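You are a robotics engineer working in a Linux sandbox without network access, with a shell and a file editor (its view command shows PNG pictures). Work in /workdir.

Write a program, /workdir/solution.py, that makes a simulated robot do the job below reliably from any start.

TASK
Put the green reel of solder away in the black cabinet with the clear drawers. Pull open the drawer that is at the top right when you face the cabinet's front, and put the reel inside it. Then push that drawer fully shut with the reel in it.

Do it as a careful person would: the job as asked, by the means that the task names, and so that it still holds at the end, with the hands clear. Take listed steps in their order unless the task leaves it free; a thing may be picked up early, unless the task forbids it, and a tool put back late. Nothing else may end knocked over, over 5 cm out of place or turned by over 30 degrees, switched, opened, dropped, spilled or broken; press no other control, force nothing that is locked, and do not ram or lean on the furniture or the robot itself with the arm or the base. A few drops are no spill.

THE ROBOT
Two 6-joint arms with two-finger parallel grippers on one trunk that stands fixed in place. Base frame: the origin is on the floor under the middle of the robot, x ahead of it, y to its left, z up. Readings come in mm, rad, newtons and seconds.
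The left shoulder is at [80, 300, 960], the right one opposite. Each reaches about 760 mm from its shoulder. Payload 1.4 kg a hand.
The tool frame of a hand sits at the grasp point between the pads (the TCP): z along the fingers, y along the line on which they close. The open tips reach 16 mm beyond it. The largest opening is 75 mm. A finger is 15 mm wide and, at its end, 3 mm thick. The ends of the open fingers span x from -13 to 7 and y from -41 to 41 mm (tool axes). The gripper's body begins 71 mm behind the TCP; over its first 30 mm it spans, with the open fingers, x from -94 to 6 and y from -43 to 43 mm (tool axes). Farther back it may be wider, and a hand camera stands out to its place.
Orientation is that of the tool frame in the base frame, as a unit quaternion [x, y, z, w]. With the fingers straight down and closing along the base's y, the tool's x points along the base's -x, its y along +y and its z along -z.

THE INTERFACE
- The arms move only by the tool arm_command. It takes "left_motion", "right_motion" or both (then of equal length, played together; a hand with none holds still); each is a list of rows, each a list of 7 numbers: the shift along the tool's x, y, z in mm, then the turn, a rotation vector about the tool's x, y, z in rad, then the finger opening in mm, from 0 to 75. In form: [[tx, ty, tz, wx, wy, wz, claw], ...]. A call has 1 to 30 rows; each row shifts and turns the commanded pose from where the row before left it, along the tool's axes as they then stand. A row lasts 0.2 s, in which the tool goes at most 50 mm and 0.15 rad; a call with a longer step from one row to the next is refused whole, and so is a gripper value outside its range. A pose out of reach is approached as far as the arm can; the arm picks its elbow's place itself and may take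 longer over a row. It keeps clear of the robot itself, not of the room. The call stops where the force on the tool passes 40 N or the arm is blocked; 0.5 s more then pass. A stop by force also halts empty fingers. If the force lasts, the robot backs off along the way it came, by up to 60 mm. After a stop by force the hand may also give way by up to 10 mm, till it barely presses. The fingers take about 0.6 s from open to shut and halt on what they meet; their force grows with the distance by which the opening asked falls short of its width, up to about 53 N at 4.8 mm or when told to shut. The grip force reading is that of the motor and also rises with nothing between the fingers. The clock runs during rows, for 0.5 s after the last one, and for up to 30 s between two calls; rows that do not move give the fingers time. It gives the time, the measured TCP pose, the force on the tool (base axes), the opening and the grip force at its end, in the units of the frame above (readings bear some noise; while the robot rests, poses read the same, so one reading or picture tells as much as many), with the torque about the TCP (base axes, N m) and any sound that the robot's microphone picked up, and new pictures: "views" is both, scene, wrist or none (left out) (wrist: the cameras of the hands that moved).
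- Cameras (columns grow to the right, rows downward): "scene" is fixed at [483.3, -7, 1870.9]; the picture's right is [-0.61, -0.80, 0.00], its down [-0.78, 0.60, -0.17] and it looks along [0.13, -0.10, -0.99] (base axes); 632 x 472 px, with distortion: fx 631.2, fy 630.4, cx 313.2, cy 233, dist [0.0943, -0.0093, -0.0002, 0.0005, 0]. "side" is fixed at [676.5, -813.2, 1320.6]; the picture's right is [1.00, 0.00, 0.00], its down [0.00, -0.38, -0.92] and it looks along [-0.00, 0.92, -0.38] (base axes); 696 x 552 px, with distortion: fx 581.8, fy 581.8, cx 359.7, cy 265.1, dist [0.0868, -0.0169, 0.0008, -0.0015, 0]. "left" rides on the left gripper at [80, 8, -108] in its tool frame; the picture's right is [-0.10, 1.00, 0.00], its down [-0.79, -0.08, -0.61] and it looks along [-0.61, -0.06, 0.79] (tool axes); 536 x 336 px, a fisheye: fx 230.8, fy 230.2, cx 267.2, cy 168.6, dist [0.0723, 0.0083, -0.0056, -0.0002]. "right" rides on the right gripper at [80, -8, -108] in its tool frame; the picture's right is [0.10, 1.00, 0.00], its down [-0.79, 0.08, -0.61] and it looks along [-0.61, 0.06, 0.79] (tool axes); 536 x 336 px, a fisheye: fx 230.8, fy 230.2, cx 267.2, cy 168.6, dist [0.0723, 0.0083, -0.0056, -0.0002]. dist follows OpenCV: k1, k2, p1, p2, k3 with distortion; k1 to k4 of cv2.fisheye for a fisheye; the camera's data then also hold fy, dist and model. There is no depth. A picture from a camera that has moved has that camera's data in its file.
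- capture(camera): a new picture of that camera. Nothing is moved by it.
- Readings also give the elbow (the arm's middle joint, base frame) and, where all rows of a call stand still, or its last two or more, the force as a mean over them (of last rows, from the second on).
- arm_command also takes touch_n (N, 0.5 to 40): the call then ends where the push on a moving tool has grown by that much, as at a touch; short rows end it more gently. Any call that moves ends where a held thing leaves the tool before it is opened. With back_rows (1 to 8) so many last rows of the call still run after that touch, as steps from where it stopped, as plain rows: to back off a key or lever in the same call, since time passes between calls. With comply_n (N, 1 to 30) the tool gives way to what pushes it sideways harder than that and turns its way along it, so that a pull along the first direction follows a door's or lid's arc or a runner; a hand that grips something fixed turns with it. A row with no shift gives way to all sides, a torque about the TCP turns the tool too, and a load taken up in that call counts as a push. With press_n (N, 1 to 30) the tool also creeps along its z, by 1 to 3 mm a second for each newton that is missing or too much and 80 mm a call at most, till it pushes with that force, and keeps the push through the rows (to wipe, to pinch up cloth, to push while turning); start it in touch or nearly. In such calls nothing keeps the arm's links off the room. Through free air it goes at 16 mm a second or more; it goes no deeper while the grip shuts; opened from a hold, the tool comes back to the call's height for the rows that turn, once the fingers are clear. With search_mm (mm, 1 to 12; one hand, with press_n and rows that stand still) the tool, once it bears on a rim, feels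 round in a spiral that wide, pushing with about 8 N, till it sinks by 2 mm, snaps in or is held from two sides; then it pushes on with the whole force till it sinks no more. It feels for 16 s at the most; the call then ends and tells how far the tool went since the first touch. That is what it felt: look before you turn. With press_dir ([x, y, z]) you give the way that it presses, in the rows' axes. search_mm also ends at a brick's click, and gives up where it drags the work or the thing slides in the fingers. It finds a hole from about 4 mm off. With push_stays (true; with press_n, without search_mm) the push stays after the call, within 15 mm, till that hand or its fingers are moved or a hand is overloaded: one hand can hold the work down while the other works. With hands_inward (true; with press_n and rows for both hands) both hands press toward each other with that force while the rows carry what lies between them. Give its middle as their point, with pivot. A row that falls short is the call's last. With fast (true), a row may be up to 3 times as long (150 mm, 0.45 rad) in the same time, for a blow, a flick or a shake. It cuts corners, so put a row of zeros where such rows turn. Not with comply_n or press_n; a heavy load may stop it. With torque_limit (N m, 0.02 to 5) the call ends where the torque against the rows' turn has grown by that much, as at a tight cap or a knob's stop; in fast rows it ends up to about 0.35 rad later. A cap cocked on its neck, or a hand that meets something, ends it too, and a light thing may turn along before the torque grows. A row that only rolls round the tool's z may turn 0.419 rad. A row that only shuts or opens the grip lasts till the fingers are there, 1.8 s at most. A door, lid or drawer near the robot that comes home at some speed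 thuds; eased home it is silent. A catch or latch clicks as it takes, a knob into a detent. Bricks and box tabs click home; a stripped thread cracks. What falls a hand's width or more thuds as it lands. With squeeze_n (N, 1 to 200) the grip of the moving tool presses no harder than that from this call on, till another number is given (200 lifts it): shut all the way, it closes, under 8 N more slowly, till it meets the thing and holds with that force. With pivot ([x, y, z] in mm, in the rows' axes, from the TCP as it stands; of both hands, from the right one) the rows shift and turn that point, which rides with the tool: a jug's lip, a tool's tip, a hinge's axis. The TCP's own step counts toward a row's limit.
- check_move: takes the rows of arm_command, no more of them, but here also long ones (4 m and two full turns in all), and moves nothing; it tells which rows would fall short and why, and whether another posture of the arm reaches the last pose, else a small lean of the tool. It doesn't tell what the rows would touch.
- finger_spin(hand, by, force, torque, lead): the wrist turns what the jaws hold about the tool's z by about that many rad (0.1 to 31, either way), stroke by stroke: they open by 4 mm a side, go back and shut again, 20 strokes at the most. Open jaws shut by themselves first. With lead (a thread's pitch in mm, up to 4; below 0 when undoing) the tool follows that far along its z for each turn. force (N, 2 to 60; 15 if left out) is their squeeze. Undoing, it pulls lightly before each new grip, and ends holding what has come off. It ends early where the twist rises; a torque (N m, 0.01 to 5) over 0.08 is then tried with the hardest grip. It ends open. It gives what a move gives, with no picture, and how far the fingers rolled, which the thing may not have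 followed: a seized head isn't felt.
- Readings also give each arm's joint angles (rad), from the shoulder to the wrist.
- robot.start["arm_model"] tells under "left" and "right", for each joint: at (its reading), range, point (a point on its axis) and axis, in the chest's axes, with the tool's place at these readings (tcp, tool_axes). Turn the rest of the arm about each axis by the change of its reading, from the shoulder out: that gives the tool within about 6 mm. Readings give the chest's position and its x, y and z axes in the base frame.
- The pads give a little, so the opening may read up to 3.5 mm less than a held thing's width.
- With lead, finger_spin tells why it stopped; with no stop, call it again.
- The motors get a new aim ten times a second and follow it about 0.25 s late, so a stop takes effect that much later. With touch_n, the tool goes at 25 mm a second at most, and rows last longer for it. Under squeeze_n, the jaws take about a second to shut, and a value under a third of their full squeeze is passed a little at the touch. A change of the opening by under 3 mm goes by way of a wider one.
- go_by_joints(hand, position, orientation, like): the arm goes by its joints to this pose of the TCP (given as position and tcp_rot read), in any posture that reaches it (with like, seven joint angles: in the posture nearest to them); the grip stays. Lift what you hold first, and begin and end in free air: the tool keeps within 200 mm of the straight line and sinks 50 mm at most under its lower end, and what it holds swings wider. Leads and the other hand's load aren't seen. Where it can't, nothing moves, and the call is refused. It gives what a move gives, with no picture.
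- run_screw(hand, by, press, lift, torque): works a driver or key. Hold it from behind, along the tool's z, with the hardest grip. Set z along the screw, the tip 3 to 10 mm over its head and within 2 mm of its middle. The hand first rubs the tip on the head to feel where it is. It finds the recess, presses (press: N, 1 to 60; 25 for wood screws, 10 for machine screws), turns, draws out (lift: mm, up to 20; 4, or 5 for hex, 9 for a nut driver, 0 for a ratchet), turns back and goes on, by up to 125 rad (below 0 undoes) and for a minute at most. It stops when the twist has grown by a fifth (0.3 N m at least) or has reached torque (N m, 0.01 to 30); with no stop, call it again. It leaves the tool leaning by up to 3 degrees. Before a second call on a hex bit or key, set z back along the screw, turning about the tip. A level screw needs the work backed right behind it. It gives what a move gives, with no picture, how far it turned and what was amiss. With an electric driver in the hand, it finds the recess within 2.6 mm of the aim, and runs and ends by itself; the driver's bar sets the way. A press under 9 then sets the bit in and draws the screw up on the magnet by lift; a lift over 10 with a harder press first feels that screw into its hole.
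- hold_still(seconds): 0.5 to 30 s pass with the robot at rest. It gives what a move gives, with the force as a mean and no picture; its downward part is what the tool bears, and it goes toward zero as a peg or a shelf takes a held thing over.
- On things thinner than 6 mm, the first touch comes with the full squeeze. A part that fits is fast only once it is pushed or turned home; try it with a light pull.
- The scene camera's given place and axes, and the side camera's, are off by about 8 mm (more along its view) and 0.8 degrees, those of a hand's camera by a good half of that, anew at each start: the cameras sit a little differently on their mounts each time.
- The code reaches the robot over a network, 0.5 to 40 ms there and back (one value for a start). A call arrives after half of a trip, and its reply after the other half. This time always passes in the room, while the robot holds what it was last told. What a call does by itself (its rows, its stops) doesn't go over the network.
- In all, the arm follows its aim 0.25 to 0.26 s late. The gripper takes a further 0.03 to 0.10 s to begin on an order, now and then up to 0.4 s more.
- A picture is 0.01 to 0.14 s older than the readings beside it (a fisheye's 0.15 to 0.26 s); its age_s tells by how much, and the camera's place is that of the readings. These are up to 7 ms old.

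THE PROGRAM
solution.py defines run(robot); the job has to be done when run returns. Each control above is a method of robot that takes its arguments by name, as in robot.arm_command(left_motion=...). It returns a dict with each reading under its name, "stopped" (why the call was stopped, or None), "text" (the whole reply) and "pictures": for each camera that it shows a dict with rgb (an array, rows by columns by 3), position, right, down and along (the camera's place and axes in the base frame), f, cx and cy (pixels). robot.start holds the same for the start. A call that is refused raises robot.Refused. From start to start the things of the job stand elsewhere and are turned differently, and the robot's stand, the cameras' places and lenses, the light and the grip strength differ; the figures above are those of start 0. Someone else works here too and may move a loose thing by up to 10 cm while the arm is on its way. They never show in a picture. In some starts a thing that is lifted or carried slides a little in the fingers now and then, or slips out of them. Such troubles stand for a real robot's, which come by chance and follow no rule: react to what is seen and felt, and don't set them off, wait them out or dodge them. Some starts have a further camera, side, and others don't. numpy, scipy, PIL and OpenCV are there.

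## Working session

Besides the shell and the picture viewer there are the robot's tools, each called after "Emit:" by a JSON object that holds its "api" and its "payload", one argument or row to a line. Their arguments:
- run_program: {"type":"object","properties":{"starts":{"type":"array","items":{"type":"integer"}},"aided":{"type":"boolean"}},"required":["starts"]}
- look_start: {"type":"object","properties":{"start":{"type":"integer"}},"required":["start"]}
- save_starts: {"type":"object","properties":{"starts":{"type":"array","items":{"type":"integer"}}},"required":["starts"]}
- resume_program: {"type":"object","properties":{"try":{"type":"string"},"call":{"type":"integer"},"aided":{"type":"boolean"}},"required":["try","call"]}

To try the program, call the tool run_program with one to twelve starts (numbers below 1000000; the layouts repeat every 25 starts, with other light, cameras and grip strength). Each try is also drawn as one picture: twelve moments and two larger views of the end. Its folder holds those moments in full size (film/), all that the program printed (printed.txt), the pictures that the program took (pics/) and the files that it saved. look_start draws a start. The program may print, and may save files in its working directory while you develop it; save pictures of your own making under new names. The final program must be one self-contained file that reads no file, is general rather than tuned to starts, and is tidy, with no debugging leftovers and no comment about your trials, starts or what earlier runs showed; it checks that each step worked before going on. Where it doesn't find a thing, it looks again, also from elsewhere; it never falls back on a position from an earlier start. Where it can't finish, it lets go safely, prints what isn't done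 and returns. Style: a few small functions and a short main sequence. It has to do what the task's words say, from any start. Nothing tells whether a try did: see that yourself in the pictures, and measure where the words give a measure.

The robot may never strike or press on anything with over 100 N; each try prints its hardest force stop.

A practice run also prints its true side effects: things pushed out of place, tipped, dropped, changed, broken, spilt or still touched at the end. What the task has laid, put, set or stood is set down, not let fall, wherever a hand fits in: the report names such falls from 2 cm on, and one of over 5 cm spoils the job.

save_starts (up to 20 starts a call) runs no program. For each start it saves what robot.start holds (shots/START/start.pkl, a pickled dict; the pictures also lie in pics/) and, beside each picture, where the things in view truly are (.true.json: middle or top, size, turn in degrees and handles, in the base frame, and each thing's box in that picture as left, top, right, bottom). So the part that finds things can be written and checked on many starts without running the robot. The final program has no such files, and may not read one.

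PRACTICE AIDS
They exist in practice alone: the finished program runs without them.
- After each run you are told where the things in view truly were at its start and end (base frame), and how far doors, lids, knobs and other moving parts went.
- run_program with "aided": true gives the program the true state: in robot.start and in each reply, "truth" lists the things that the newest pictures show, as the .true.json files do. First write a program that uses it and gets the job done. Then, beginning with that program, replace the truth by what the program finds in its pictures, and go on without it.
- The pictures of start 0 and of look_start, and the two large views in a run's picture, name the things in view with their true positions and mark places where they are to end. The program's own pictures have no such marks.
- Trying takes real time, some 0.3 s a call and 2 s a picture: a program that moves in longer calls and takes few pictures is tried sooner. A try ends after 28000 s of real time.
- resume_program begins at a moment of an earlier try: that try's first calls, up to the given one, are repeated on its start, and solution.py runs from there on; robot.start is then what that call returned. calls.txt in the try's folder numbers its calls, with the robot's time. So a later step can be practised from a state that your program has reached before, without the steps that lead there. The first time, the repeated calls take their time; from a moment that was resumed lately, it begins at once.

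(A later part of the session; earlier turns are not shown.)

```bash
cd /workdir; wc -l dev/main.py dev/job.py dev/debug.py; cat dev/main.py
```

```text
  422 dev/main.py
  256 dev/job.py
   78 dev/debug.py
  756 total
"""Put the green reel of solder into the cabinet's top right drawer and shut that drawer.

The right arm does the job. Its readings are only roughly true, so it works in the frame of the
cabinet and corrects its pose from its own camera before every fine move. Lengths are in mm.
"""
import cv2
import numpy as np
from scipy import ndimage
from scipy.optimize import least_squares
from scipy.spatial.transform import Rotation

UP = np.array([0.0, 0.0, 1.0])
RANDOM = np.random.default_rng(0)

# The cabinet's frame lies in the middle of the top right drawer's front: x inward, y left, z up.
COLUMNS, ROWS, PITCH_Y, PITCH_Z = 4, 3, 102.0, 77.5
FRONT_W, FRONT_H, BARS_X = 95.0, 70.0, 2.0
MIDDLE = np.array([0, (COLUMNS - 1) * PITCH_Y, (1 - ROWS) * PITCH_Z]) / 2
TAB_Z, RIM_Z, FLOOR_Z, BENCH_Z, TRAVEL = 5.5, 35.0, -29.5, -195.5, 125.0
REEL_R, REEL_H, FLANGE, BIN_H = 27.0, 28.0, 2.0, 125.0
SAFE_Z = 110.0
PARKING = np.array([430.0, -400.0, 1045.0])

# The robot: its six moving joints, their dead band, and its hand in tool axes.
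JOINTS = [0, 1, 3, 4, 5, 6]
PLAY = np.radians([0.1, 0.75, 0.45, 0.45, 0.2, 0.1])
LEAST_ELBOW, STEADY_ELBOW = np.radians([28, 39])
TIP = 16.0
GRIP_POINT = np.array([0.0, 0.0, 6.0])
FINGER_EDGES = [([8.45, 6.2, -14.2], [8.67, 18.45, -44.3], 1, 10),
                ([-2.5, -1.17, 12.1], [-36.3, 0.56, -25.0], -1, 10),
                ([8.23, 1.55, 12.1], [8.21, 4.54, -3.9], 1, 5)]
HAND = np.array([[x, side * y, z] for side in (1, -1) for x, y, z in [
    (8, 39, 16), (-5, 39, 16), (8, 43, -14), (-30, 41, -18), (8, 57, -50), (-45, 57, -50), (-94, 50, -50),
    (6, 43, -100), (-94, 43, -100), (45, 15, -108), (93, 21, -95), (93, 21, -121),
    (-130, 35, -135), (-130, 35, -200), (-5, 40, -200)]], float)

CELL = 3.0
BENCH = np.moveaxis(np.mgrid[200:1000:CELL, -600:600:CELL], 0, 2)


class Unfinished(Exception):
    """The job cannot be carried on."""


# Geometry

def turn(vector):
    return Rotation.from_rotvec(vector).as_matrix()


def turn_between(a, b):
    return Rotation.from_matrix(b @ a.T).as_rotvec()


def tool_axes(heading, tilt, roll=0.0):
    """Fingers tilted from straight down toward a heading, then rolled about their length (degrees)."""
    lean = Rotation.from_euler("ZY", [heading, -tilt], degrees=True).as_matrix()
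    return lean @ np.diag([-1.0, 1.0, -1.0]) @ turn(np.radians(roll) * UP)


class Frame:
    """An upright frame."""

    def __init__(self, origin, yaw):
        self.origin, self.yaw, self.axes = origin, yaw, turn(np.radians(yaw) * UP)

    def at(self, *point):
        return self.origin + self.axes @ point

    def local(self, points):
        return (points - self.origin) @ self.axes


def clearance(points, boxes):
    """The least distance of points from boxes, each given as a frame and its half sizes."""
    gaps = [np.abs(frame.local(points)) - half for frame, half in boxes]
    return min((np.linalg.norm(np.maximum(gap, 0), axis=-1) + np.minimum(gap.max(-1), 0)).min() for gap in gaps)


# Fitting outlines to pictures

class View:
    """A picture and its camera. A shift (move, turn about the pivot) displaces what the camera sees."""

    def __init__(self, picture):
        self.lens = picture
        self.rgb = picture["rgb"].astype(np.float32)
        self.grey = ndimage.gaussian_filter(self.rgb.mean(2), 0.6)
        self.log = np.log(self.grey + 8)
        self.p = self.pivot = np.array(picture["position"], float)
        self.R = np.array([picture["right"], picture["down"], picture["along"]], float).T

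    def pixels(self, points, shift=np.zeros(6)):
        c = ((points - self.pivot) @ turn(-shift[..., 3:]) + shift[..., None, :3] + self.pivot - self.p) @ self.R
        lens, k = self.lens, self.lens["dist"]
        r = np.hypot(c[..., 0], c[..., 1]) + 1e-9
        if lens["model"] == "fisheye":
            a, terms = np.arctan2(r, c[..., 2]), [k[3], k[2], k[1], k[0], 1]
        else:
            a, terms = r / np.maximum(c[..., 2], 0.3 * r), [k[4], k[1], k[0], 1]
        scale = a * np.polyval(terms, a * a) / r
        return c[..., :2] * scale[..., None] * [lens["f"], lens["fy"]] + [lens["cx"], lens["cy"]]

    def corrected(self, p, R, shift):
        """Where a pose that rides with the camera truly is, if things appear displaced by this shift."""
        back = turn(-shift[3:])
        return self.pivot + back @ (p - self.pivot - shift[:3]), back @ R


def sample(image, pixels):
    return ndimage.map_coordinates(image, [pixels[..., 1], pixels[..., 0]], order=1, cval=np.nan)


def search(score, spread, trials=None):
    """The best-scoring shift, by random trials that narrow down on the best ones."""
    trials = RANDOM.normal(size=(5000, 6)) * spread if trials is None else trials
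    for narrowing in 0.6 ** np.arange(1, 9):
        best = trials[np.argsort(-score(trials))[:40]]
        trials = np.r_[best, np.repeat(best, 12, 0) + RANDOM.normal(size=(480, 6)) * spread * narrowing]
    return best[0]


def edge_normals(view, outline, shift=np.zeros(6)):
    """An outline is points, directions along it, and directions toward its light side."""
    points, along, light = outline
    at = view.pixels(points, shift)
    tangent = view.pixels(points + along, shift) - at
    normal = np.c_[tangent[:, 1], -tangent[:, 0]] / np.linalg.norm(tangent, axis=1)[:, None]
    return at, normal * np.sign(((view.pixels(points + light, shift) - at) * normal).sum(1))[:, None]


def fit_edges(view, image, outline, shift, spread):
    """Refine a shift on the image's edges; also gives the share of the outline that is confirmed."""
    for reach in (4, 3, 2):
        at, normal = edge_normals(view, outline, shift)
        steps = np.arange(-reach, reach + 0.1, 0.2)
        line, half = at[:, None] + steps[:, None] * normal[:, None], 0.75 * normal[:, None]
        rise = np.nan_to_num(sample(image, line + half) - sample(image, line - half))
        peak = rise.argmax(1)
        seen = (rise.max(1) > 12) & (peak > 0) & (peak < len(steps) - 1)
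        found = at + steps[peak][:, None] * normal

        def misses(trial):
            return ((view.pixels(outline[0], trial) - found) * normal).sum(1)[seen]

        shift = least_squares(lambda s: np.r_[misses(s) / 0.6, s / spread], shift, loss="soft_l1", x_scale=spread).x
    return shift, (np.abs(misses(shift)) < 1).sum() / len(seen)


def fit_silhouette(view, image, outline, spread):
    _, normal = edge_normals(view, outline)
    soft = np.log(ndimage.gaussian_filter(image, 0.7) + 8)

    def score(shifts):
        at = view.pixels(outline[0], shifts)
        return np.nansum(np.clip(sample(soft, at + 2 * normal) - sample(soft, at - 2 * normal), -0.1, 1.0), -1)

    return fit_edges(view, image, outline, search(score, spread), spread)


def finger_outline(gap):
    rows = [np.array([point + [0, gap / 2, 0], np.subtract(b, a) / 30, [0, outward, 0]]) * [1, side, 1]
            for side in (1, -1) for a, b, outward, count in FINGER_EDGES for point in np.linspace(a, b, count)]
    return np.swapaxes(rows, 0, 1)


# Seeing the cabinet

def fronts_outline(cabinet):
    """The edges between the drawer fronts and the black bars."""
    rows = []
    for column, row in np.ndindex(COLUMNS, ROWS):
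        middle = np.array([BARS_X, column * PITCH_Y, -row * PITCH_Z])
        for side in (1, -1):
            for t in np.linspace(-0.4, 0.4, 7):
                rows.append([middle + [0, side * FRONT_W / 2, t * FRONT_H], [0, 0, 1], [0, -side, 0]])
                rows.append([middle + [0, t * FRONT_W, side * FRONT_H / 2], [0, 1, 0], [0, 0, -side]])
    outline = np.swapaxes(rows, 0, 1) @ cabinet.axes.T
    outline[0] += cabinet.origin
    return outline


def bars_score(view, outline, rough=False):
    """Scores shifts by how much darker the picture is on the bars than on the fronts beside them."""
    every, width, blur, inside = (5, 5, 2.5, 30) if rough else (3, 3, 1, 12)
    points, _, light = outline[:, ::every]
    dark = ndimage.gaussian_filter(ndimage.minimum_filter(view.log, width), blur)

    def score(shifts):
        front, bar = (sample(dark, view.pixels(points + way * light, shifts)) for way in (inside, -3.5))
        return np.nansum(np.clip(front - bar, -0.5, 0.5), -1)

    return score


def fit_fronts(view, cabinet, spread):
    """The likeliest shift of the fronts in the view, or None. A fit that is off by a whole drawer is left out."""
    outline = fronts_outline(cabinet)
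    score = bars_score(view, outline)
    fits = [fit_edges(view, view.grey, outline, search(score, spread), spread) for _ in range(6)]
    shift, share = max(fits, key=lambda fit: fit[1] - 0.01 * np.sum((fit[0] / spread) ** 2))
    return shift if share > 0.2 and np.linalg.norm(shift / spread) < 4 else None


def spot_cabinet(view):
    """The cabinet's frame, sought all over the bench, or None; and the shift by which it seems to lean."""
    outline, view.pivot = fronts_outline(Frame(view.p - MIDDLE, 0)), view.p
    rough, fine = bars_score(view, outline, rough=True), bars_score(view, outline)
    spread, fits = np.array([25, 25, 25, 0.04, 0.04, 0.15]), []
    for _ in range(6):
        trials = RANDOM.uniform([550, -450, 780, -0.08, -0.08, -1.3], [1000, 450, 940, 0.08, 0.08, 1.3], (15000, 6))
        shift = search(rough, spread, trials - np.r_[view.p, 0, 0, 0])
        shift = search(fine, spread / 3, shift + RANDOM.normal(size=(2000, 6)) * spread / 3)
        fits.append(fit_edges(view, view.grey, outline, shift, np.repeat([1000, 1], 3)))
    shift, share = max(fits, key=lambda fit: fine(fit[0]))
    upright = Frame(view.p, Rotation.from_rotvec(shift[3:]).as_euler("zyx", degrees=True)[0])
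    cabinet = Frame(upright.at(*(shift[:3] @ turn(shift[3:]) - MIDDLE)), upright.yaw)
    return cabinet if share > 0.5 else None, np.r_[0, 0, 0, turn_between(upright.axes, turn(shift[3:]))]


# Seeing the reel and the bin beside it

def greenness(view):
    r, g, b = np.moveaxis(ndimage.gaussian_filter(view.rgb, (0.6, 0.6, 0)), 2, 0)
    return 255 * np.clip(np.minimum(g - r, 2 * (g - b)) / (g + 15), 0, 0.5)


def reel_outline(top, camera):
    """The top flange's rim and the near side of the bottom flange."""
    angles = np.linspace(0, 2 * np.pi, 40, endpoint=False)
    out = np.c_[np.cos(angles), np.sin(angles), 0 * angles]
    facing = out[:, :2] @ (camera - top)[:2] / np.hypot(*(camera - top)[:2])
    drop = np.r_[FLANGE * (facing > 0), np.full((facing > 0.3).sum(), REEL_H)]
    out = np.r_[out, out[facing > 0.3]]
    return np.array([top + REEL_R * out - drop[:, None] * UP, np.cross(UP, out), -out])


def from_above(view, image, z):
    """The image laid out on the level plane at height z."""
    return np.nan_to_num(sample(image, view.pixels(np.dstack([BENCH, np.full(BENCH.shape[:2], z)]))))


def spot_reel(view, z):
    """The middle of a green disc of the reel's size at height z, or None."""
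    r = np.hypot(*np.mgrid[-48:49:CELL, -48:49:CELL])
    disc, ring = (r > 12) & (r < 26), (r > 38) & (r < 48)
    match = cv2.filter2D(from_above(view, greenness(view), z), -1, disc / disc.sum() - 3 * ring / ring.sum())
    best = np.unravel_index(match.argmax(), match.shape)
    return np.r_[BENCH[best], z] if match[best] > 60 else None


def spot_bin(view, z):
    """A list with the box round the blue bin that stands at height z, if there is one."""
    r, g, b = np.moveaxis(ndimage.gaussian_filter(view.rgb / np.percentile(view.rgb, 75, (0, 1)), (1, 1, 0)), 2, 0)
    blue = ndimage.binary_fill_holes((b - np.maximum(r, g) > 0.07 * (b + 0.1)) & (b > 0.25)).astype(float)
    covered = np.minimum(from_above(view, blue, z), from_above(view, blue, z + BIN_H)) > 0.5
    parts, count = ndimage.label(ndimage.binary_opening(covered, iterations=6))
    if not count:
        return []
    middle, size, yaw = cv2.minAreaRect(BENCH[parts == np.bincount(parts[parts > 0]).argmax()].astype(np.float32))
    return [(Frame(np.r_[middle, z], yaw), np.r_[np.divide(size, 2) + CELL, BIN_H])]


# The right arm

class Arm:
    """p and R are the best guess of the tool's true pose: its reading plus the error last seen."""

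    def __init__(self, robot):
        self.robot = robot
        model, chest = robot.start["arm_model"]["right"], np.array(robot.start["chest position"])
        self.home, self.points, self.axes, limits = (np.array(model[key])[JOINTS]
                                                     for key in ("at", "point", "axis", "range"))
        self.points += chest
        self.tool = model["tcp"] + chest, Rotation.from_matrix(np.transpose(model["tool_axes"])).as_matrix()
        self.limits = limits.T + [[0.05], [-0.05]]
        self.limits[0, 2] = LEAST_ELBOW
        self.error = np.zeros(3), np.eye(3)
        self.take(robot.start)
        self.command, self.way, self.opening = self.joints, np.zeros(6), 75
        self.mount = self.find_mount(View(robot.start["pictures"]["right"]))

    def take(self, reply):
        self.joints = np.array(reply["right_joint angles"])[JOINTS]
        self.read = np.array(reply["right_position"]), Rotation.from_quat(reply["right_tcp_rot"]).as_matrix()
        self.gap = reply["right_finger_gap"]

    @property
    def p(self):
        return self.read[0] + self.error[0]

    @property
    def R(self):
        return self.error[1] @ self.read[1]

    @property
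    def holding(self):
        return self.opening == 0 and self.gap > 40

    def bearing(self, p):
        return np.degrees(np.arctan2(*(p - self.points[0])[1::-1]))

    def find_mount(self, view):
        """The camera's true pose in tool axes, from how it sees the fingers."""
        view.p, view.R = (view.p - self.p) @ self.R, self.R.T @ view.R
        view.pivot = view.p
        shift, share = fit_silhouette(view, view.grey, finger_outline(self.gap), np.repeat([4, 0.004], 3))
        return view.corrected(view.p, view.R, shift * (share > 0.5))

    def forward(self, joints):
        p, R = self.tool
        for point, spin in zip(self.points[::-1], turn(self.axes * (joints - self.home)[:, None])[::-1]):
            p, R = point + spin @ (p - point), spin @ R
        return p, R

    def inverse(self, p, R, near):
        """Joint angles for a true pose. Where the arm is too short, the hand's tilt gives way."""
        p, R = p - self.error[0], self.error[1].T @ R

        def misses(joints):
            at, axes = self.forward(joints)
            return np.r_[at - p, turn_between(R, axes) @ R * [300, 10, 300]]

        return least_squares(misses, np.clip(near, *self.limits), bounds=self.limits, xtol=1e-5).x

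    def elbow(self, p, R):
        return self.inverse(p, R, self.joints)[2]

    def steadied(self, p, R):
        """R, tilted up as far as it takes to keep the elbow well bent: stretched out, the arm sways."""
        while self.elbow(p, R) < STEADY_ELBOW and R[2, 2] < -0.2:
            R = R @ turn([0, -0.02, 0])
        return R

    def send(self, rows, **options):
        """Play rows of shifts and turns; False if the arm did not get through them."""
        rows = [[*map(float, row), float(self.opening)] for row in rows]
        for first in range(0, len(rows), 30):
            try:
                reply = self.robot.arm_command(right_motion=rows[first:first + 30], **options)
            except self.robot.Refused:
                break
            self.take(reply)
            if reply["stopped"] or "out of reach" in reply["text"]:
                break
        else:
            return True
        self.command, self.way = self.joints, np.zeros(6)
        return False

    def rows_to(self, command):
        poses = [self.forward(joints) for joints in (self.command, command)]
        count = 1 + int(max(np.linalg.norm(poses[1][0] - poses[0][0]) / 45,
                            np.linalg.norm(turn_between(poses[0][1], poses[1][1])) / 0.13))
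        poses = [self.forward(joints) for joints in np.linspace(self.command, command, count + 1)]
        self.command = command
        return [np.r_[(p1 - p0) @ R0, turn_between(R0, R1) @ R0] for (p0, R0), (p1, R1) in zip(poses, poses[1:])]

    def move(self, p, R):
        """Ease along a straight line; a joint that turns back is slowly taken across its dead band."""
        spin = turn_between(self.R, R)
        t = np.linspace(0, 1, min(27, 5 + int(1.1 * np.sqrt(np.linalg.norm(np.r_[p - self.p, 200 * spin])))))
        parts, path = t ** 3 * (10 - 15 * t + 6 * t * t), [self.joints]
        for part in parts:
            path.append(self.inverse(self.p + part * (p - self.p), turn(part * spin) @ self.R, path[-1]))
        steps, rows = np.diff(path[1:], axis=0), []
        rates = steps / np.diff(parts)[:, None]
        for step, rate in zip(np.r_[np.zeros((3, 6)), steps], np.r_[rates[[0, 0, 0]], rates]):
            way = np.clip(self.way + np.clip(rate / np.radians(0.4), -0.4, 0.4), -1, 1)
            rows += self.rows_to(self.command + step + PLAY * (way - self.way))
            self.way = way
        return self.send(rows)

    def go(self, p, R, within=25):
        """Move, and correct while the tool is not that near; False if it was stopped on the way."""
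        return self.move(p, R) and all(np.linalg.norm(p - self.p) < within or self.move(p, R) for _ in range(2))

    def travel(self, p, R):
        return self.go(p, self.steadied(p, R))

    def feel(self, way, R, most, give):
        """Creep along a direction until the tool falls behind by that much; False if nothing holds it back."""
        start, gone, asked = self.p, 0, 0
        while gone < most and asked - gone < give and self.move(start + (gone + 6) * way, R):
            gone, asked = (self.p - start) @ way, asked + 6
        return gone < most

    def grip(self, opening, **options):
        self.opening = opening
        self.send([np.zeros(6)] * 5, **options)

    def scene(self):
        return View(self.robot.capture(camera="scene")["pictures"]["scene"])

    def view(self):
        view = View(self.robot.capture(camera="right")["pictures"]["right"])
        view.p, view.R, view.pivot = self.p + self.R @ self.mount[0], self.R @ self.mount[1], self.p
        return view

    def correct(self, view, shift):
        p, R = view.corrected(self.p, self.R, shift)
        self.error = p - self.read[0], R @ self.read[1].T

    def locate(self, cabinet):
        """Correct the pose from the drawer fronts; False if they are not seen."""
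        view = self.view()
        shift = fit_fronts(view, cabinet, np.repeat([15, 0.04], 3))
        if shift is not None:
            self.correct(view, shift)
        return shift is not None

    def sight_reel(self, top, doubt):
        """Correct the pose from the reel; False if the reel is not where it was."""
        view = self.view()
        shift, share = fit_silhouette(view, greenness(view), reel_outline(top, view.p), np.repeat([doubt, 0.01], 3))
        there = share > 0.5 and np.linalg.norm(shift[:2]) < 2.5 * doubt
        if there:
            self.correct(view, shift)
        return there
```

```bash
cd /workdir; cat dev/job.py; cat dev/debug.py; cat dev/brief.sh
```

```text
# The drawer

def park(arm):
    """Take the hand out of the fixed camera's way, and give that camera's view."""
    arm.opening = 70
    arm.travel(PARKING, tool_axes(0, 50))
    return arm.scene()


def find_cabinet(arm, scene):
    """Spot the cabinet with the hand's camera; the fixed camera then gives its place and turn more exactly."""
    for y, heading in ((0, 0), (-150, -20), (100, 25), (-50, -30)):
        arm.travel(np.array([470, y, 1040]), tool_axes(heading, 50))
        view = arm.view()
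        cabinet, lean = spot_cabinet(view)
        if cabinet:
            break
    else:
        raise Unfinished("the cabinet was not found")
    arm.correct(view, lean)
    scene.pivot = cabinet.origin
    shift = fit_fronts(scene, cabinet, np.array([20, 20, 20, 0.015, 0.015, 0.05]))
    if shift is None:
        return cabinet
    arm.correct(scene, shift * [-1, -1, -1, 0, 0, -1])
    return Frame(cabinet.origin + shift[:3], cabinet.yaw + np.degrees(shift[5]))


class Drawer:
    """The top right drawer. The hand faces it to pull and push, and reaches in from the front or the side."""

    def __init__(self, arm, cabinet):
        self.arm, self.cabinet, self.inward = arm, cabinet, cabinet.axes[:, 0]
        askew = arm.bearing(cabinet.origin) - cabinet.yaw
        lean = np.clip(askew / 2, -30, 30)
        self.facing = tool_axes(cabinet.yaw + lean, 90, -90 if lean < 15 else 90)
        x, y, heading = (-70, 0, 3) if askew < 40 else (-62, 5, 85)
        self.middle, self.reaching = cabinet.at(x, y, 0), tool_axes(cabinet.yaw + heading, 50)
        self.reaching_error = self.facing_error = self.line_up((x - 75, y, 80), self.reaching)
        self.shut_at = cabinet.at(-TIP, 0, TAB_Z)

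    def line_up(self, spot, R):
        """Correct the pose at a spot before the cabinet, or else a little way off; gives the readings' error."""
        for aside in ([0, 0, 0], [-25, 0, 20], [-50, 25, 40], [-60, -25, 20]):
            if self.arm.travel(self.cabinet.at(*np.add(spot, aside)), R) and self.arm.locate(self.cabinet):
                return self.arm.error
        raise Unfinished("the hand could not be lined up with the drawer")

    def face(self, x, z, within=25):
        self.arm.error = self.facing_error
        return self.arm.go(self.cabinet.at(x, 0, z), self.facing, within)

    def pull(self):
        """Touch the front, pinch the tab and draw it out; True if the tab was held up to the drawer's stop."""
        arm = self.arm
        arm.opening, opened = 44, False
        self.face(-70, TAB_Z)
        if self.face(-TIP - 14, TAB_Z, within=5) and arm.feel(self.inward, self.facing, 40, give=4):
            self.shut_at = arm.p
            arm.grip(0, squeeze_n=200)
            if 1.5 < arm.gap < 8 and arm.move(self.shut_at - (TRAVEL - 10) * self.inward, self.facing):
                arm.feel(-self.inward, self.facing, 40, give=7)
            opened = 1.5 < arm.gap < 8 and abs((self.shut_at - arm.p) @ self.inward - TRAVEL) < 15
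            arm.grip(44)
        self.face(-TRAVEL - 65, TAB_Z)
        self.face(-TRAVEL - 65, SAFE_Z)
        return opened

    def push(self):
        """Push the front, a fingertip on either side of the tab; True if it stops where it was when shut."""
        arm = self.arm
        arm.opening = 44
        self.face(-TRAVEL - 65, SAFE_Z)
        self.face(-TRAVEL - 65, TAB_Z)
        self.face(-TRAVEL - 45, TAB_Z, within=5)
        arm.move(self.shut_at - 12 * self.inward, self.facing)
        shut = arm.feel(self.inward, self.facing, 40, give=7) and (self.shut_at - arm.p) @ self.inward < 4
        self.face(-TRAVEL - 65, TAB_Z)
        self.face(-TRAVEL - 65, SAFE_Z)
        return shut

    def open(self):
        for _ in range(3):
            self.arm.opening = 75
            self.face(-TRAVEL - 40, SAFE_Z)
            self.facing_error = self.line_up((-130, 0, 25), self.facing)
            if self.pull():
                return
            self.push()
        raise Unfinished("the drawer did not open")

    def shut(self):
        if not any(self.push() for _ in range(3)):
            raise Unfinished("the drawer did not shut")

    def lay_in(self):
        """Lower the held reel as far as the hand fits in, and let go only once it is inside."""
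        arm = self.arm
        arm.error = self.reaching_error
        for aside in ([0, 0, 0], [0, -10, 0], [0, 10, 0], [12, 0, 0]):
            middle = self.middle + self.cabinet.axes @ aside
            R = arm.steadied(middle - self.reaching @ GRIP_POINT + 25 * UP, self.reaching)
            at = middle - R @ GRIP_POINT
            if arm.travel(at + SAFE_Z * UP, R) and arm.holding and arm.move(at + 50 * UP, R) and arm.holding:
                arm.feel(-UP, R, 65, give=15)
            inside = arm.holding and self.cabinet.local(arm.p + arm.R @ GRIP_POINT)[2] < RIM_Z
            if inside or not arm.holding:
                arm.grip(59)
            arm.travel(np.r_[arm.p[:2], at[2] + SAFE_Z], R)
            if not arm.holding:
                break
        return inside

    def shows_reel(self, scene):
        top = spot_reel(scene, self.cabinet.origin[2] + FLOOR_Z + REEL_H)
        return top is not None and np.abs(self.cabinet.local(top) + [TRAVEL / 2, 0, 0]).max() < 45


# The reel

def reel_on_bench(view, cabinet):
    return spot_reel(view, cabinet.origin[2] + BENCH_Z + REEL_H)


def seek_reel(arm, cabinet, scene):
    """The middle of the reel's top, from the fixed camera or else from the hand's at several places; or None."""
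    top = reel_on_bench(scene, cabinet)
    for x, y in ((-100, -120), (-100, 20), (-260, 20), (-260, -140)):
        if top is None:
            over = cabinet.at(x, y, SAFE_Z)
            heading = arm.bearing(over)
            arm.travel(Frame(over, heading).at(-150, 0, 0), tool_axes(heading, 25))
            top = reel_on_bench(arm.view(), cabinet)
    return top


def obstacles(scene, cabinet, drawer_open):
    """Boxes round the cabinet, the bin and, if it is out, the drawer."""
    boxes = [(Frame(cabinet.at(80, 153, -76), cabinet.yaw), [100, 207, 120])]
    if drawer_open:
        boxes.append((Frame(cabinet.at(-72, 0, 0), cabinet.yaw), [78, 53, 40]))
    return boxes + spot_bin(scene, cabinet.origin[2] + BENCH_Z)


class Grasp:
    """A hold on the top flange of a reel on the bench, and the slanting way by which the hand gets there."""

    def __init__(self, arm, top, boxes, lean, tilt, back):
        heading = arm.bearing(top) + lean
        self.arm, self.top, self.boxes, self.R = arm, top, boxes, tool_axes(heading, tilt)
        self.at, self.way = top - UP - self.R @ GRIP_POINT, Frame(np.zeros(3), heading).at(-back, 0, 135)
        room, elbow = self.room(self.way), arm.elbow(self.at + 10 * UP, self.R)
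        self.possible = room > 0 and elbow > LEAST_ELBOW + 0.02
        self.merit = min(room, 30) + 40 * min(elbow, STEADY_ELBOW) - 0.12 * abs(lean) - 0.3 * tilt - back / 40

    def room(self, way):
        path = self.at + np.r_[np.linspace(0 * way, way, 10), np.linspace(way, way + 140 * UP, 6)]
        return clearance(path[:, None] + HAND @ self.R.T, self.boxes)

    def approach(self):
        return self.arm.travel(self.at + self.way + 140 * UP, self.R) and self.arm.travel(self.at + self.way, self.R)

    def leave(self):
        """Lift a held reel as straight as there is room for; back an empty hand out the way it came."""
        ways = [self.way * [part, part, 1] for part in (0, 0.25, 0.5, 1)]
        way = max(ways, key=lambda way: min(self.room(way), 20)) if self.arm.holding else self.way
        for spot in (self.at + way, self.at + way + 140 * UP):
            if not self.arm.travel(spot, self.R):
                self.arm.travel(spot, self.R)

    def pick(self):
        """Close in, looking at the reel at every stage, then grip and lift it; True if it is in the hand."""
        arm = self.arm
        if self.approach() and arm.sight_reel(self.top, 13) and all(
                arm.go(self.at + part * self.way, self.R, within) and arm.sight_reel(self.top, 5)
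                for part, within in ((0.5, 12), (0.18, 9), (0, 7))):
            if np.linalg.norm(self.at - arm.p) > 7:
                arm.move(self.at, self.R)
            arm.grip(0, squeeze_n=25)
        if not arm.holding:
            arm.grip(70)
        self.leave()
        return arm.holding

    def set_down(self):
        self.approach()
        self.arm.go(self.at + 0.15 * self.way, self.R)
        self.arm.feel(-UP, self.R, 50, give=10)
        self.arm.grip(70)
        self.leave()


def best_grasp(arm, top, boxes):
    """The grasp with the most room, or None."""
    grasps = [] if top is None else [Grasp(arm, top, boxes, lean, tilt, back) for lean in range(-40, 61, 5)
                                     for tilt, back in ((42, 70), (42, 140), (47, 110), (52, 140))]
    return max((grasp for grasp in grasps if grasp.possible), key=lambda grasp: grasp.merit, default=None)


def stow_reel(arm, drawer):
    """Put the reel into the open drawer; False if it cannot be seen or got at while the drawer is out."""
    cabinet, laid = drawer.cabinet, False
    for _ in range(6):
        arm.error = drawer.reaching_error
        scene = park(arm)
        if drawer.shows_reel(scene) or laid and reel_on_bench(scene, cabinet) is None:
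            return True
        grasp = best_grasp(arm, seek_reel(arm, cabinet, scene), obstacles(scene, cabinet, drawer_open=True))
        if not grasp:
            break
        laid = grasp.pick() and drawer.lay_in()
        if arm.holding:
            grasp.set_down()
    return False


def bring_back(arm, cabinet, scene, place):
    """With the drawer shut, take the reel from where it has got to and set it down at its first place."""
    boxes = obstacles(scene, cabinet, drawer_open=False)
    here, there = best_grasp(arm, seek_reel(arm, cabinet, scene), boxes), best_grasp(arm, place, boxes)
    if not (here and there):
        raise Unfinished("the reel is not in the drawer, and is out of sight or out of reach")
    if here.pick():
        there.set_down()


# The job

def put_reel_away(arm):
    scene = park(arm)
    cabinet = find_cabinet(arm, scene)
    place = seek_reel(arm, cabinet, scene)
    if place is None:
        raise Unfinished("the reel was not found")
    drawer = Drawer(arm, cabinet)
    for _ in range(3):
        drawer.open()
        stowed = stow_reel(arm, drawer)
        drawer.shut()
        scene = park(arm)
        if stowed and reel_on_bench(scene, cabinet) is None:
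            return
        bring_back(arm, cabinet, scene, place)
    raise Unfinished("the reel could not be put into the drawer")


def run(robot):
    arm = Arm(robot)
    try:
        put_reel_away(arm)
        print("Done: the reel is in the top right drawer, and the drawer is shut.")
    except Unfinished as reason:
        park(arm)
        print(f"Not done: {reason}.")

import pickle, builtins, time
OUT = open('out.txt', 'w')
def print(*a): builtins.print(*a, file=OUT, flush=True)
LOG = []
np.set_printoptions(precision=1, suppress=True, linewidth=220)
def truth(r, name):
    return next((t for t in r.get('truth', []) if t['name'] == name), None)
def true_cabinet(robot):
    t = truth(robot.start, 'top right small parts cabinet drawer')
    yaw = np.degrees(np.arctan2(-t['axis'][1], -t['axis'][0])); axes = turn(np.radians(yaw) * UP)
    return np.array(t['handles'][0]) + axes @ [10, 0, -5.5], axes, yaw
class Spy:
    def __init__(s, robot):
        s.r = robot; s.start = robot.start; s.Refused = robot.Refused; s.last = robot.start; LOG.append(robot.start)
    def __getattr__(s, name):
        f = getattr(s.r, name)
        def call(**kw):
            r = f(**kw); LOG.append(dict(r, call=name, kw=kw))
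            if name != 'capture': s.last = r
            return r
        return call
def _wrap(cls, name, after):
    old = getattr(cls, name)
    def new(self, *a, **k):
        out = old(self, *a, **k); after(self, out, a, k); return out
    setattr(cls, name, new)
def angles(R): return np.array([np.degrees(np.arctan2(R[1, 2], R[0, 2])), np.degrees(np.arccos(-R[2, 2]))])
def _send(h, ok, a, k):
    r = h.robot.last; d = truth(r, 'top right small parts cabinet drawer'); e = truth(r, 'solder reel')
    print(f' t{r["time"]:.1f}', 'p', h.p, angles(h.R).round(), f'e{np.degrees(h.joints[2]):.0f}', 'miss', h.p - getattr(h, 'goal', h.p), 'lag', np.degrees(h.command - h.joints), 'f', np.round(r['right_force']), 'gap', h.gap,
          '|', d and d['now'], e and (np.array(e['centre'], int).tolist(), e['tilt']), *[l for l in r['text'].split('\n') if 'heard' in l or 'reach' in l], r['stopped'] or '')
_wrap(Arm, 'send', _send)
_move = Arm.move
def _m(h, p, R, *a, **k):
    h.goal = p
    return _move(h, p, R, *a, **k)
Arm.move = _m
def _view(h, v, a, k): LOG[-1].update(view=(v.p, v.R), hand=(h.p, h.R), read=h.read, gap=h.gap, t=h.robot.last['time'], mount=h.mount, truth=h.robot.last.get('truth'))
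_wrap(Arm, 'view', _view)
def _fix(name):
    def f(h, out, a, k):
        first = (a[0].origin, a[0].yaw) if name == 'locate' else a[0]
        LOG[-1].update(kind=name, args=(first, 0), after=(h.p + h.R @ h.mount[0], h.R @ h.mount[1]))
        print(name, len(LOG) - 1, bool(out), round(FITS[-1][1], 2), max(round(f[1], 2) for f in FITS[-6:]), 'shift', h.p - LOG[-1]['hand'][0], 'offset', h.error[0], 'twist', np.degrees(Rotation.from_matrix(h.error[1]).as_rotvec()), 'p', h.p)
    return f
_wrap(Arm, 'locate', _fix('locate')); _wrap(Arm, 'sight_reel', _fix('reel'))
_run = run
def run(robot):
    try: _run(Spy(robot))
    finally: pickle.dump(LOG, open('log.pkl', 'wb'))
def true_local(robot, name):
    if 'truth' not in robot.start: return None
    O, A, yaw = true_cabinet(robot); e = truth(robot.last, name)
    return e and ((np.array(e['centre']) - O) @ A, e['tilt'])
FITS = []
_fe = fit_edges
def fit_edges(*a):
    FITS.append(_fe(*a)); return FITS[-1]

def _wrapf(name, after):
    old = globals()[name]
    def new(*a, **k):
        out = old(*a, **k); after(out, a); return out
    globals()[name] = new
CAB = []
def _cab(c, a):
    CAB.append(c); print('CABINET', c.origin, round(c.yaw, 1), 'truth' in a[0].robot.start and true_cabinet(a[0].robot)[::2], a[0].error[0], np.degrees(Rotation.from_matrix(a[0].error[1]).as_rotvec()), [round(float(f[1]), 2) for f in FITS[-12:]])
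_wrapf('find_cabinet', _cab)
_wrapf('seek_reel', lambda top, a: print('FOUND', top is not None and a[1].local(top), 'true', true_local(a[0].robot, 'solder reel')))
_wrapf('best_grasp', lambda g, a: print('PLAN', g and (angles(g.R), g.way, round(g.room(g.way)), round(np.degrees(g.arm.elbow(g.at, g.R))))))
_wrapf('stow_reel', lambda ok, a: print('STOWED', ok, true_local(a[0].robot, 'solder reel')))
_wrap(Drawer, 'pull', lambda d, ok, a, k: print('PULLED', ok, 'touch', d.cabinet.local(d.shut_at)))
_wrap(Drawer, 'push', lambda d, ok, a, k: print('PUSHED', ok))
_wrap(Drawer, 'lay_in', lambda d, ok, a, k: print('LAID', ok))
_wrap(Drawer, 'shows_reel', lambda d, ok, a, k: ok and print('SHOWS', ok))
_wrap(Grasp, 'pick', lambda d, ok, a, k: print('PICKED', ok))
_wrap(Arm, 'feel', lambda h, ok, a, k: print('FELT', ok, CAB[0].local(h.p + h.R @ GRIP_POINT), angles(h.R), f'e{np.degrees(h.joints[2]):.0f}', h.holding and true_local(h.robot, 'solder reel')))
for d in runs/$1_*; do echo "== $d"; grep -E "${2:-^[A-Z]|False|heard|stop}" $d/out.txt | cut -c1-${3:-200}; done
```

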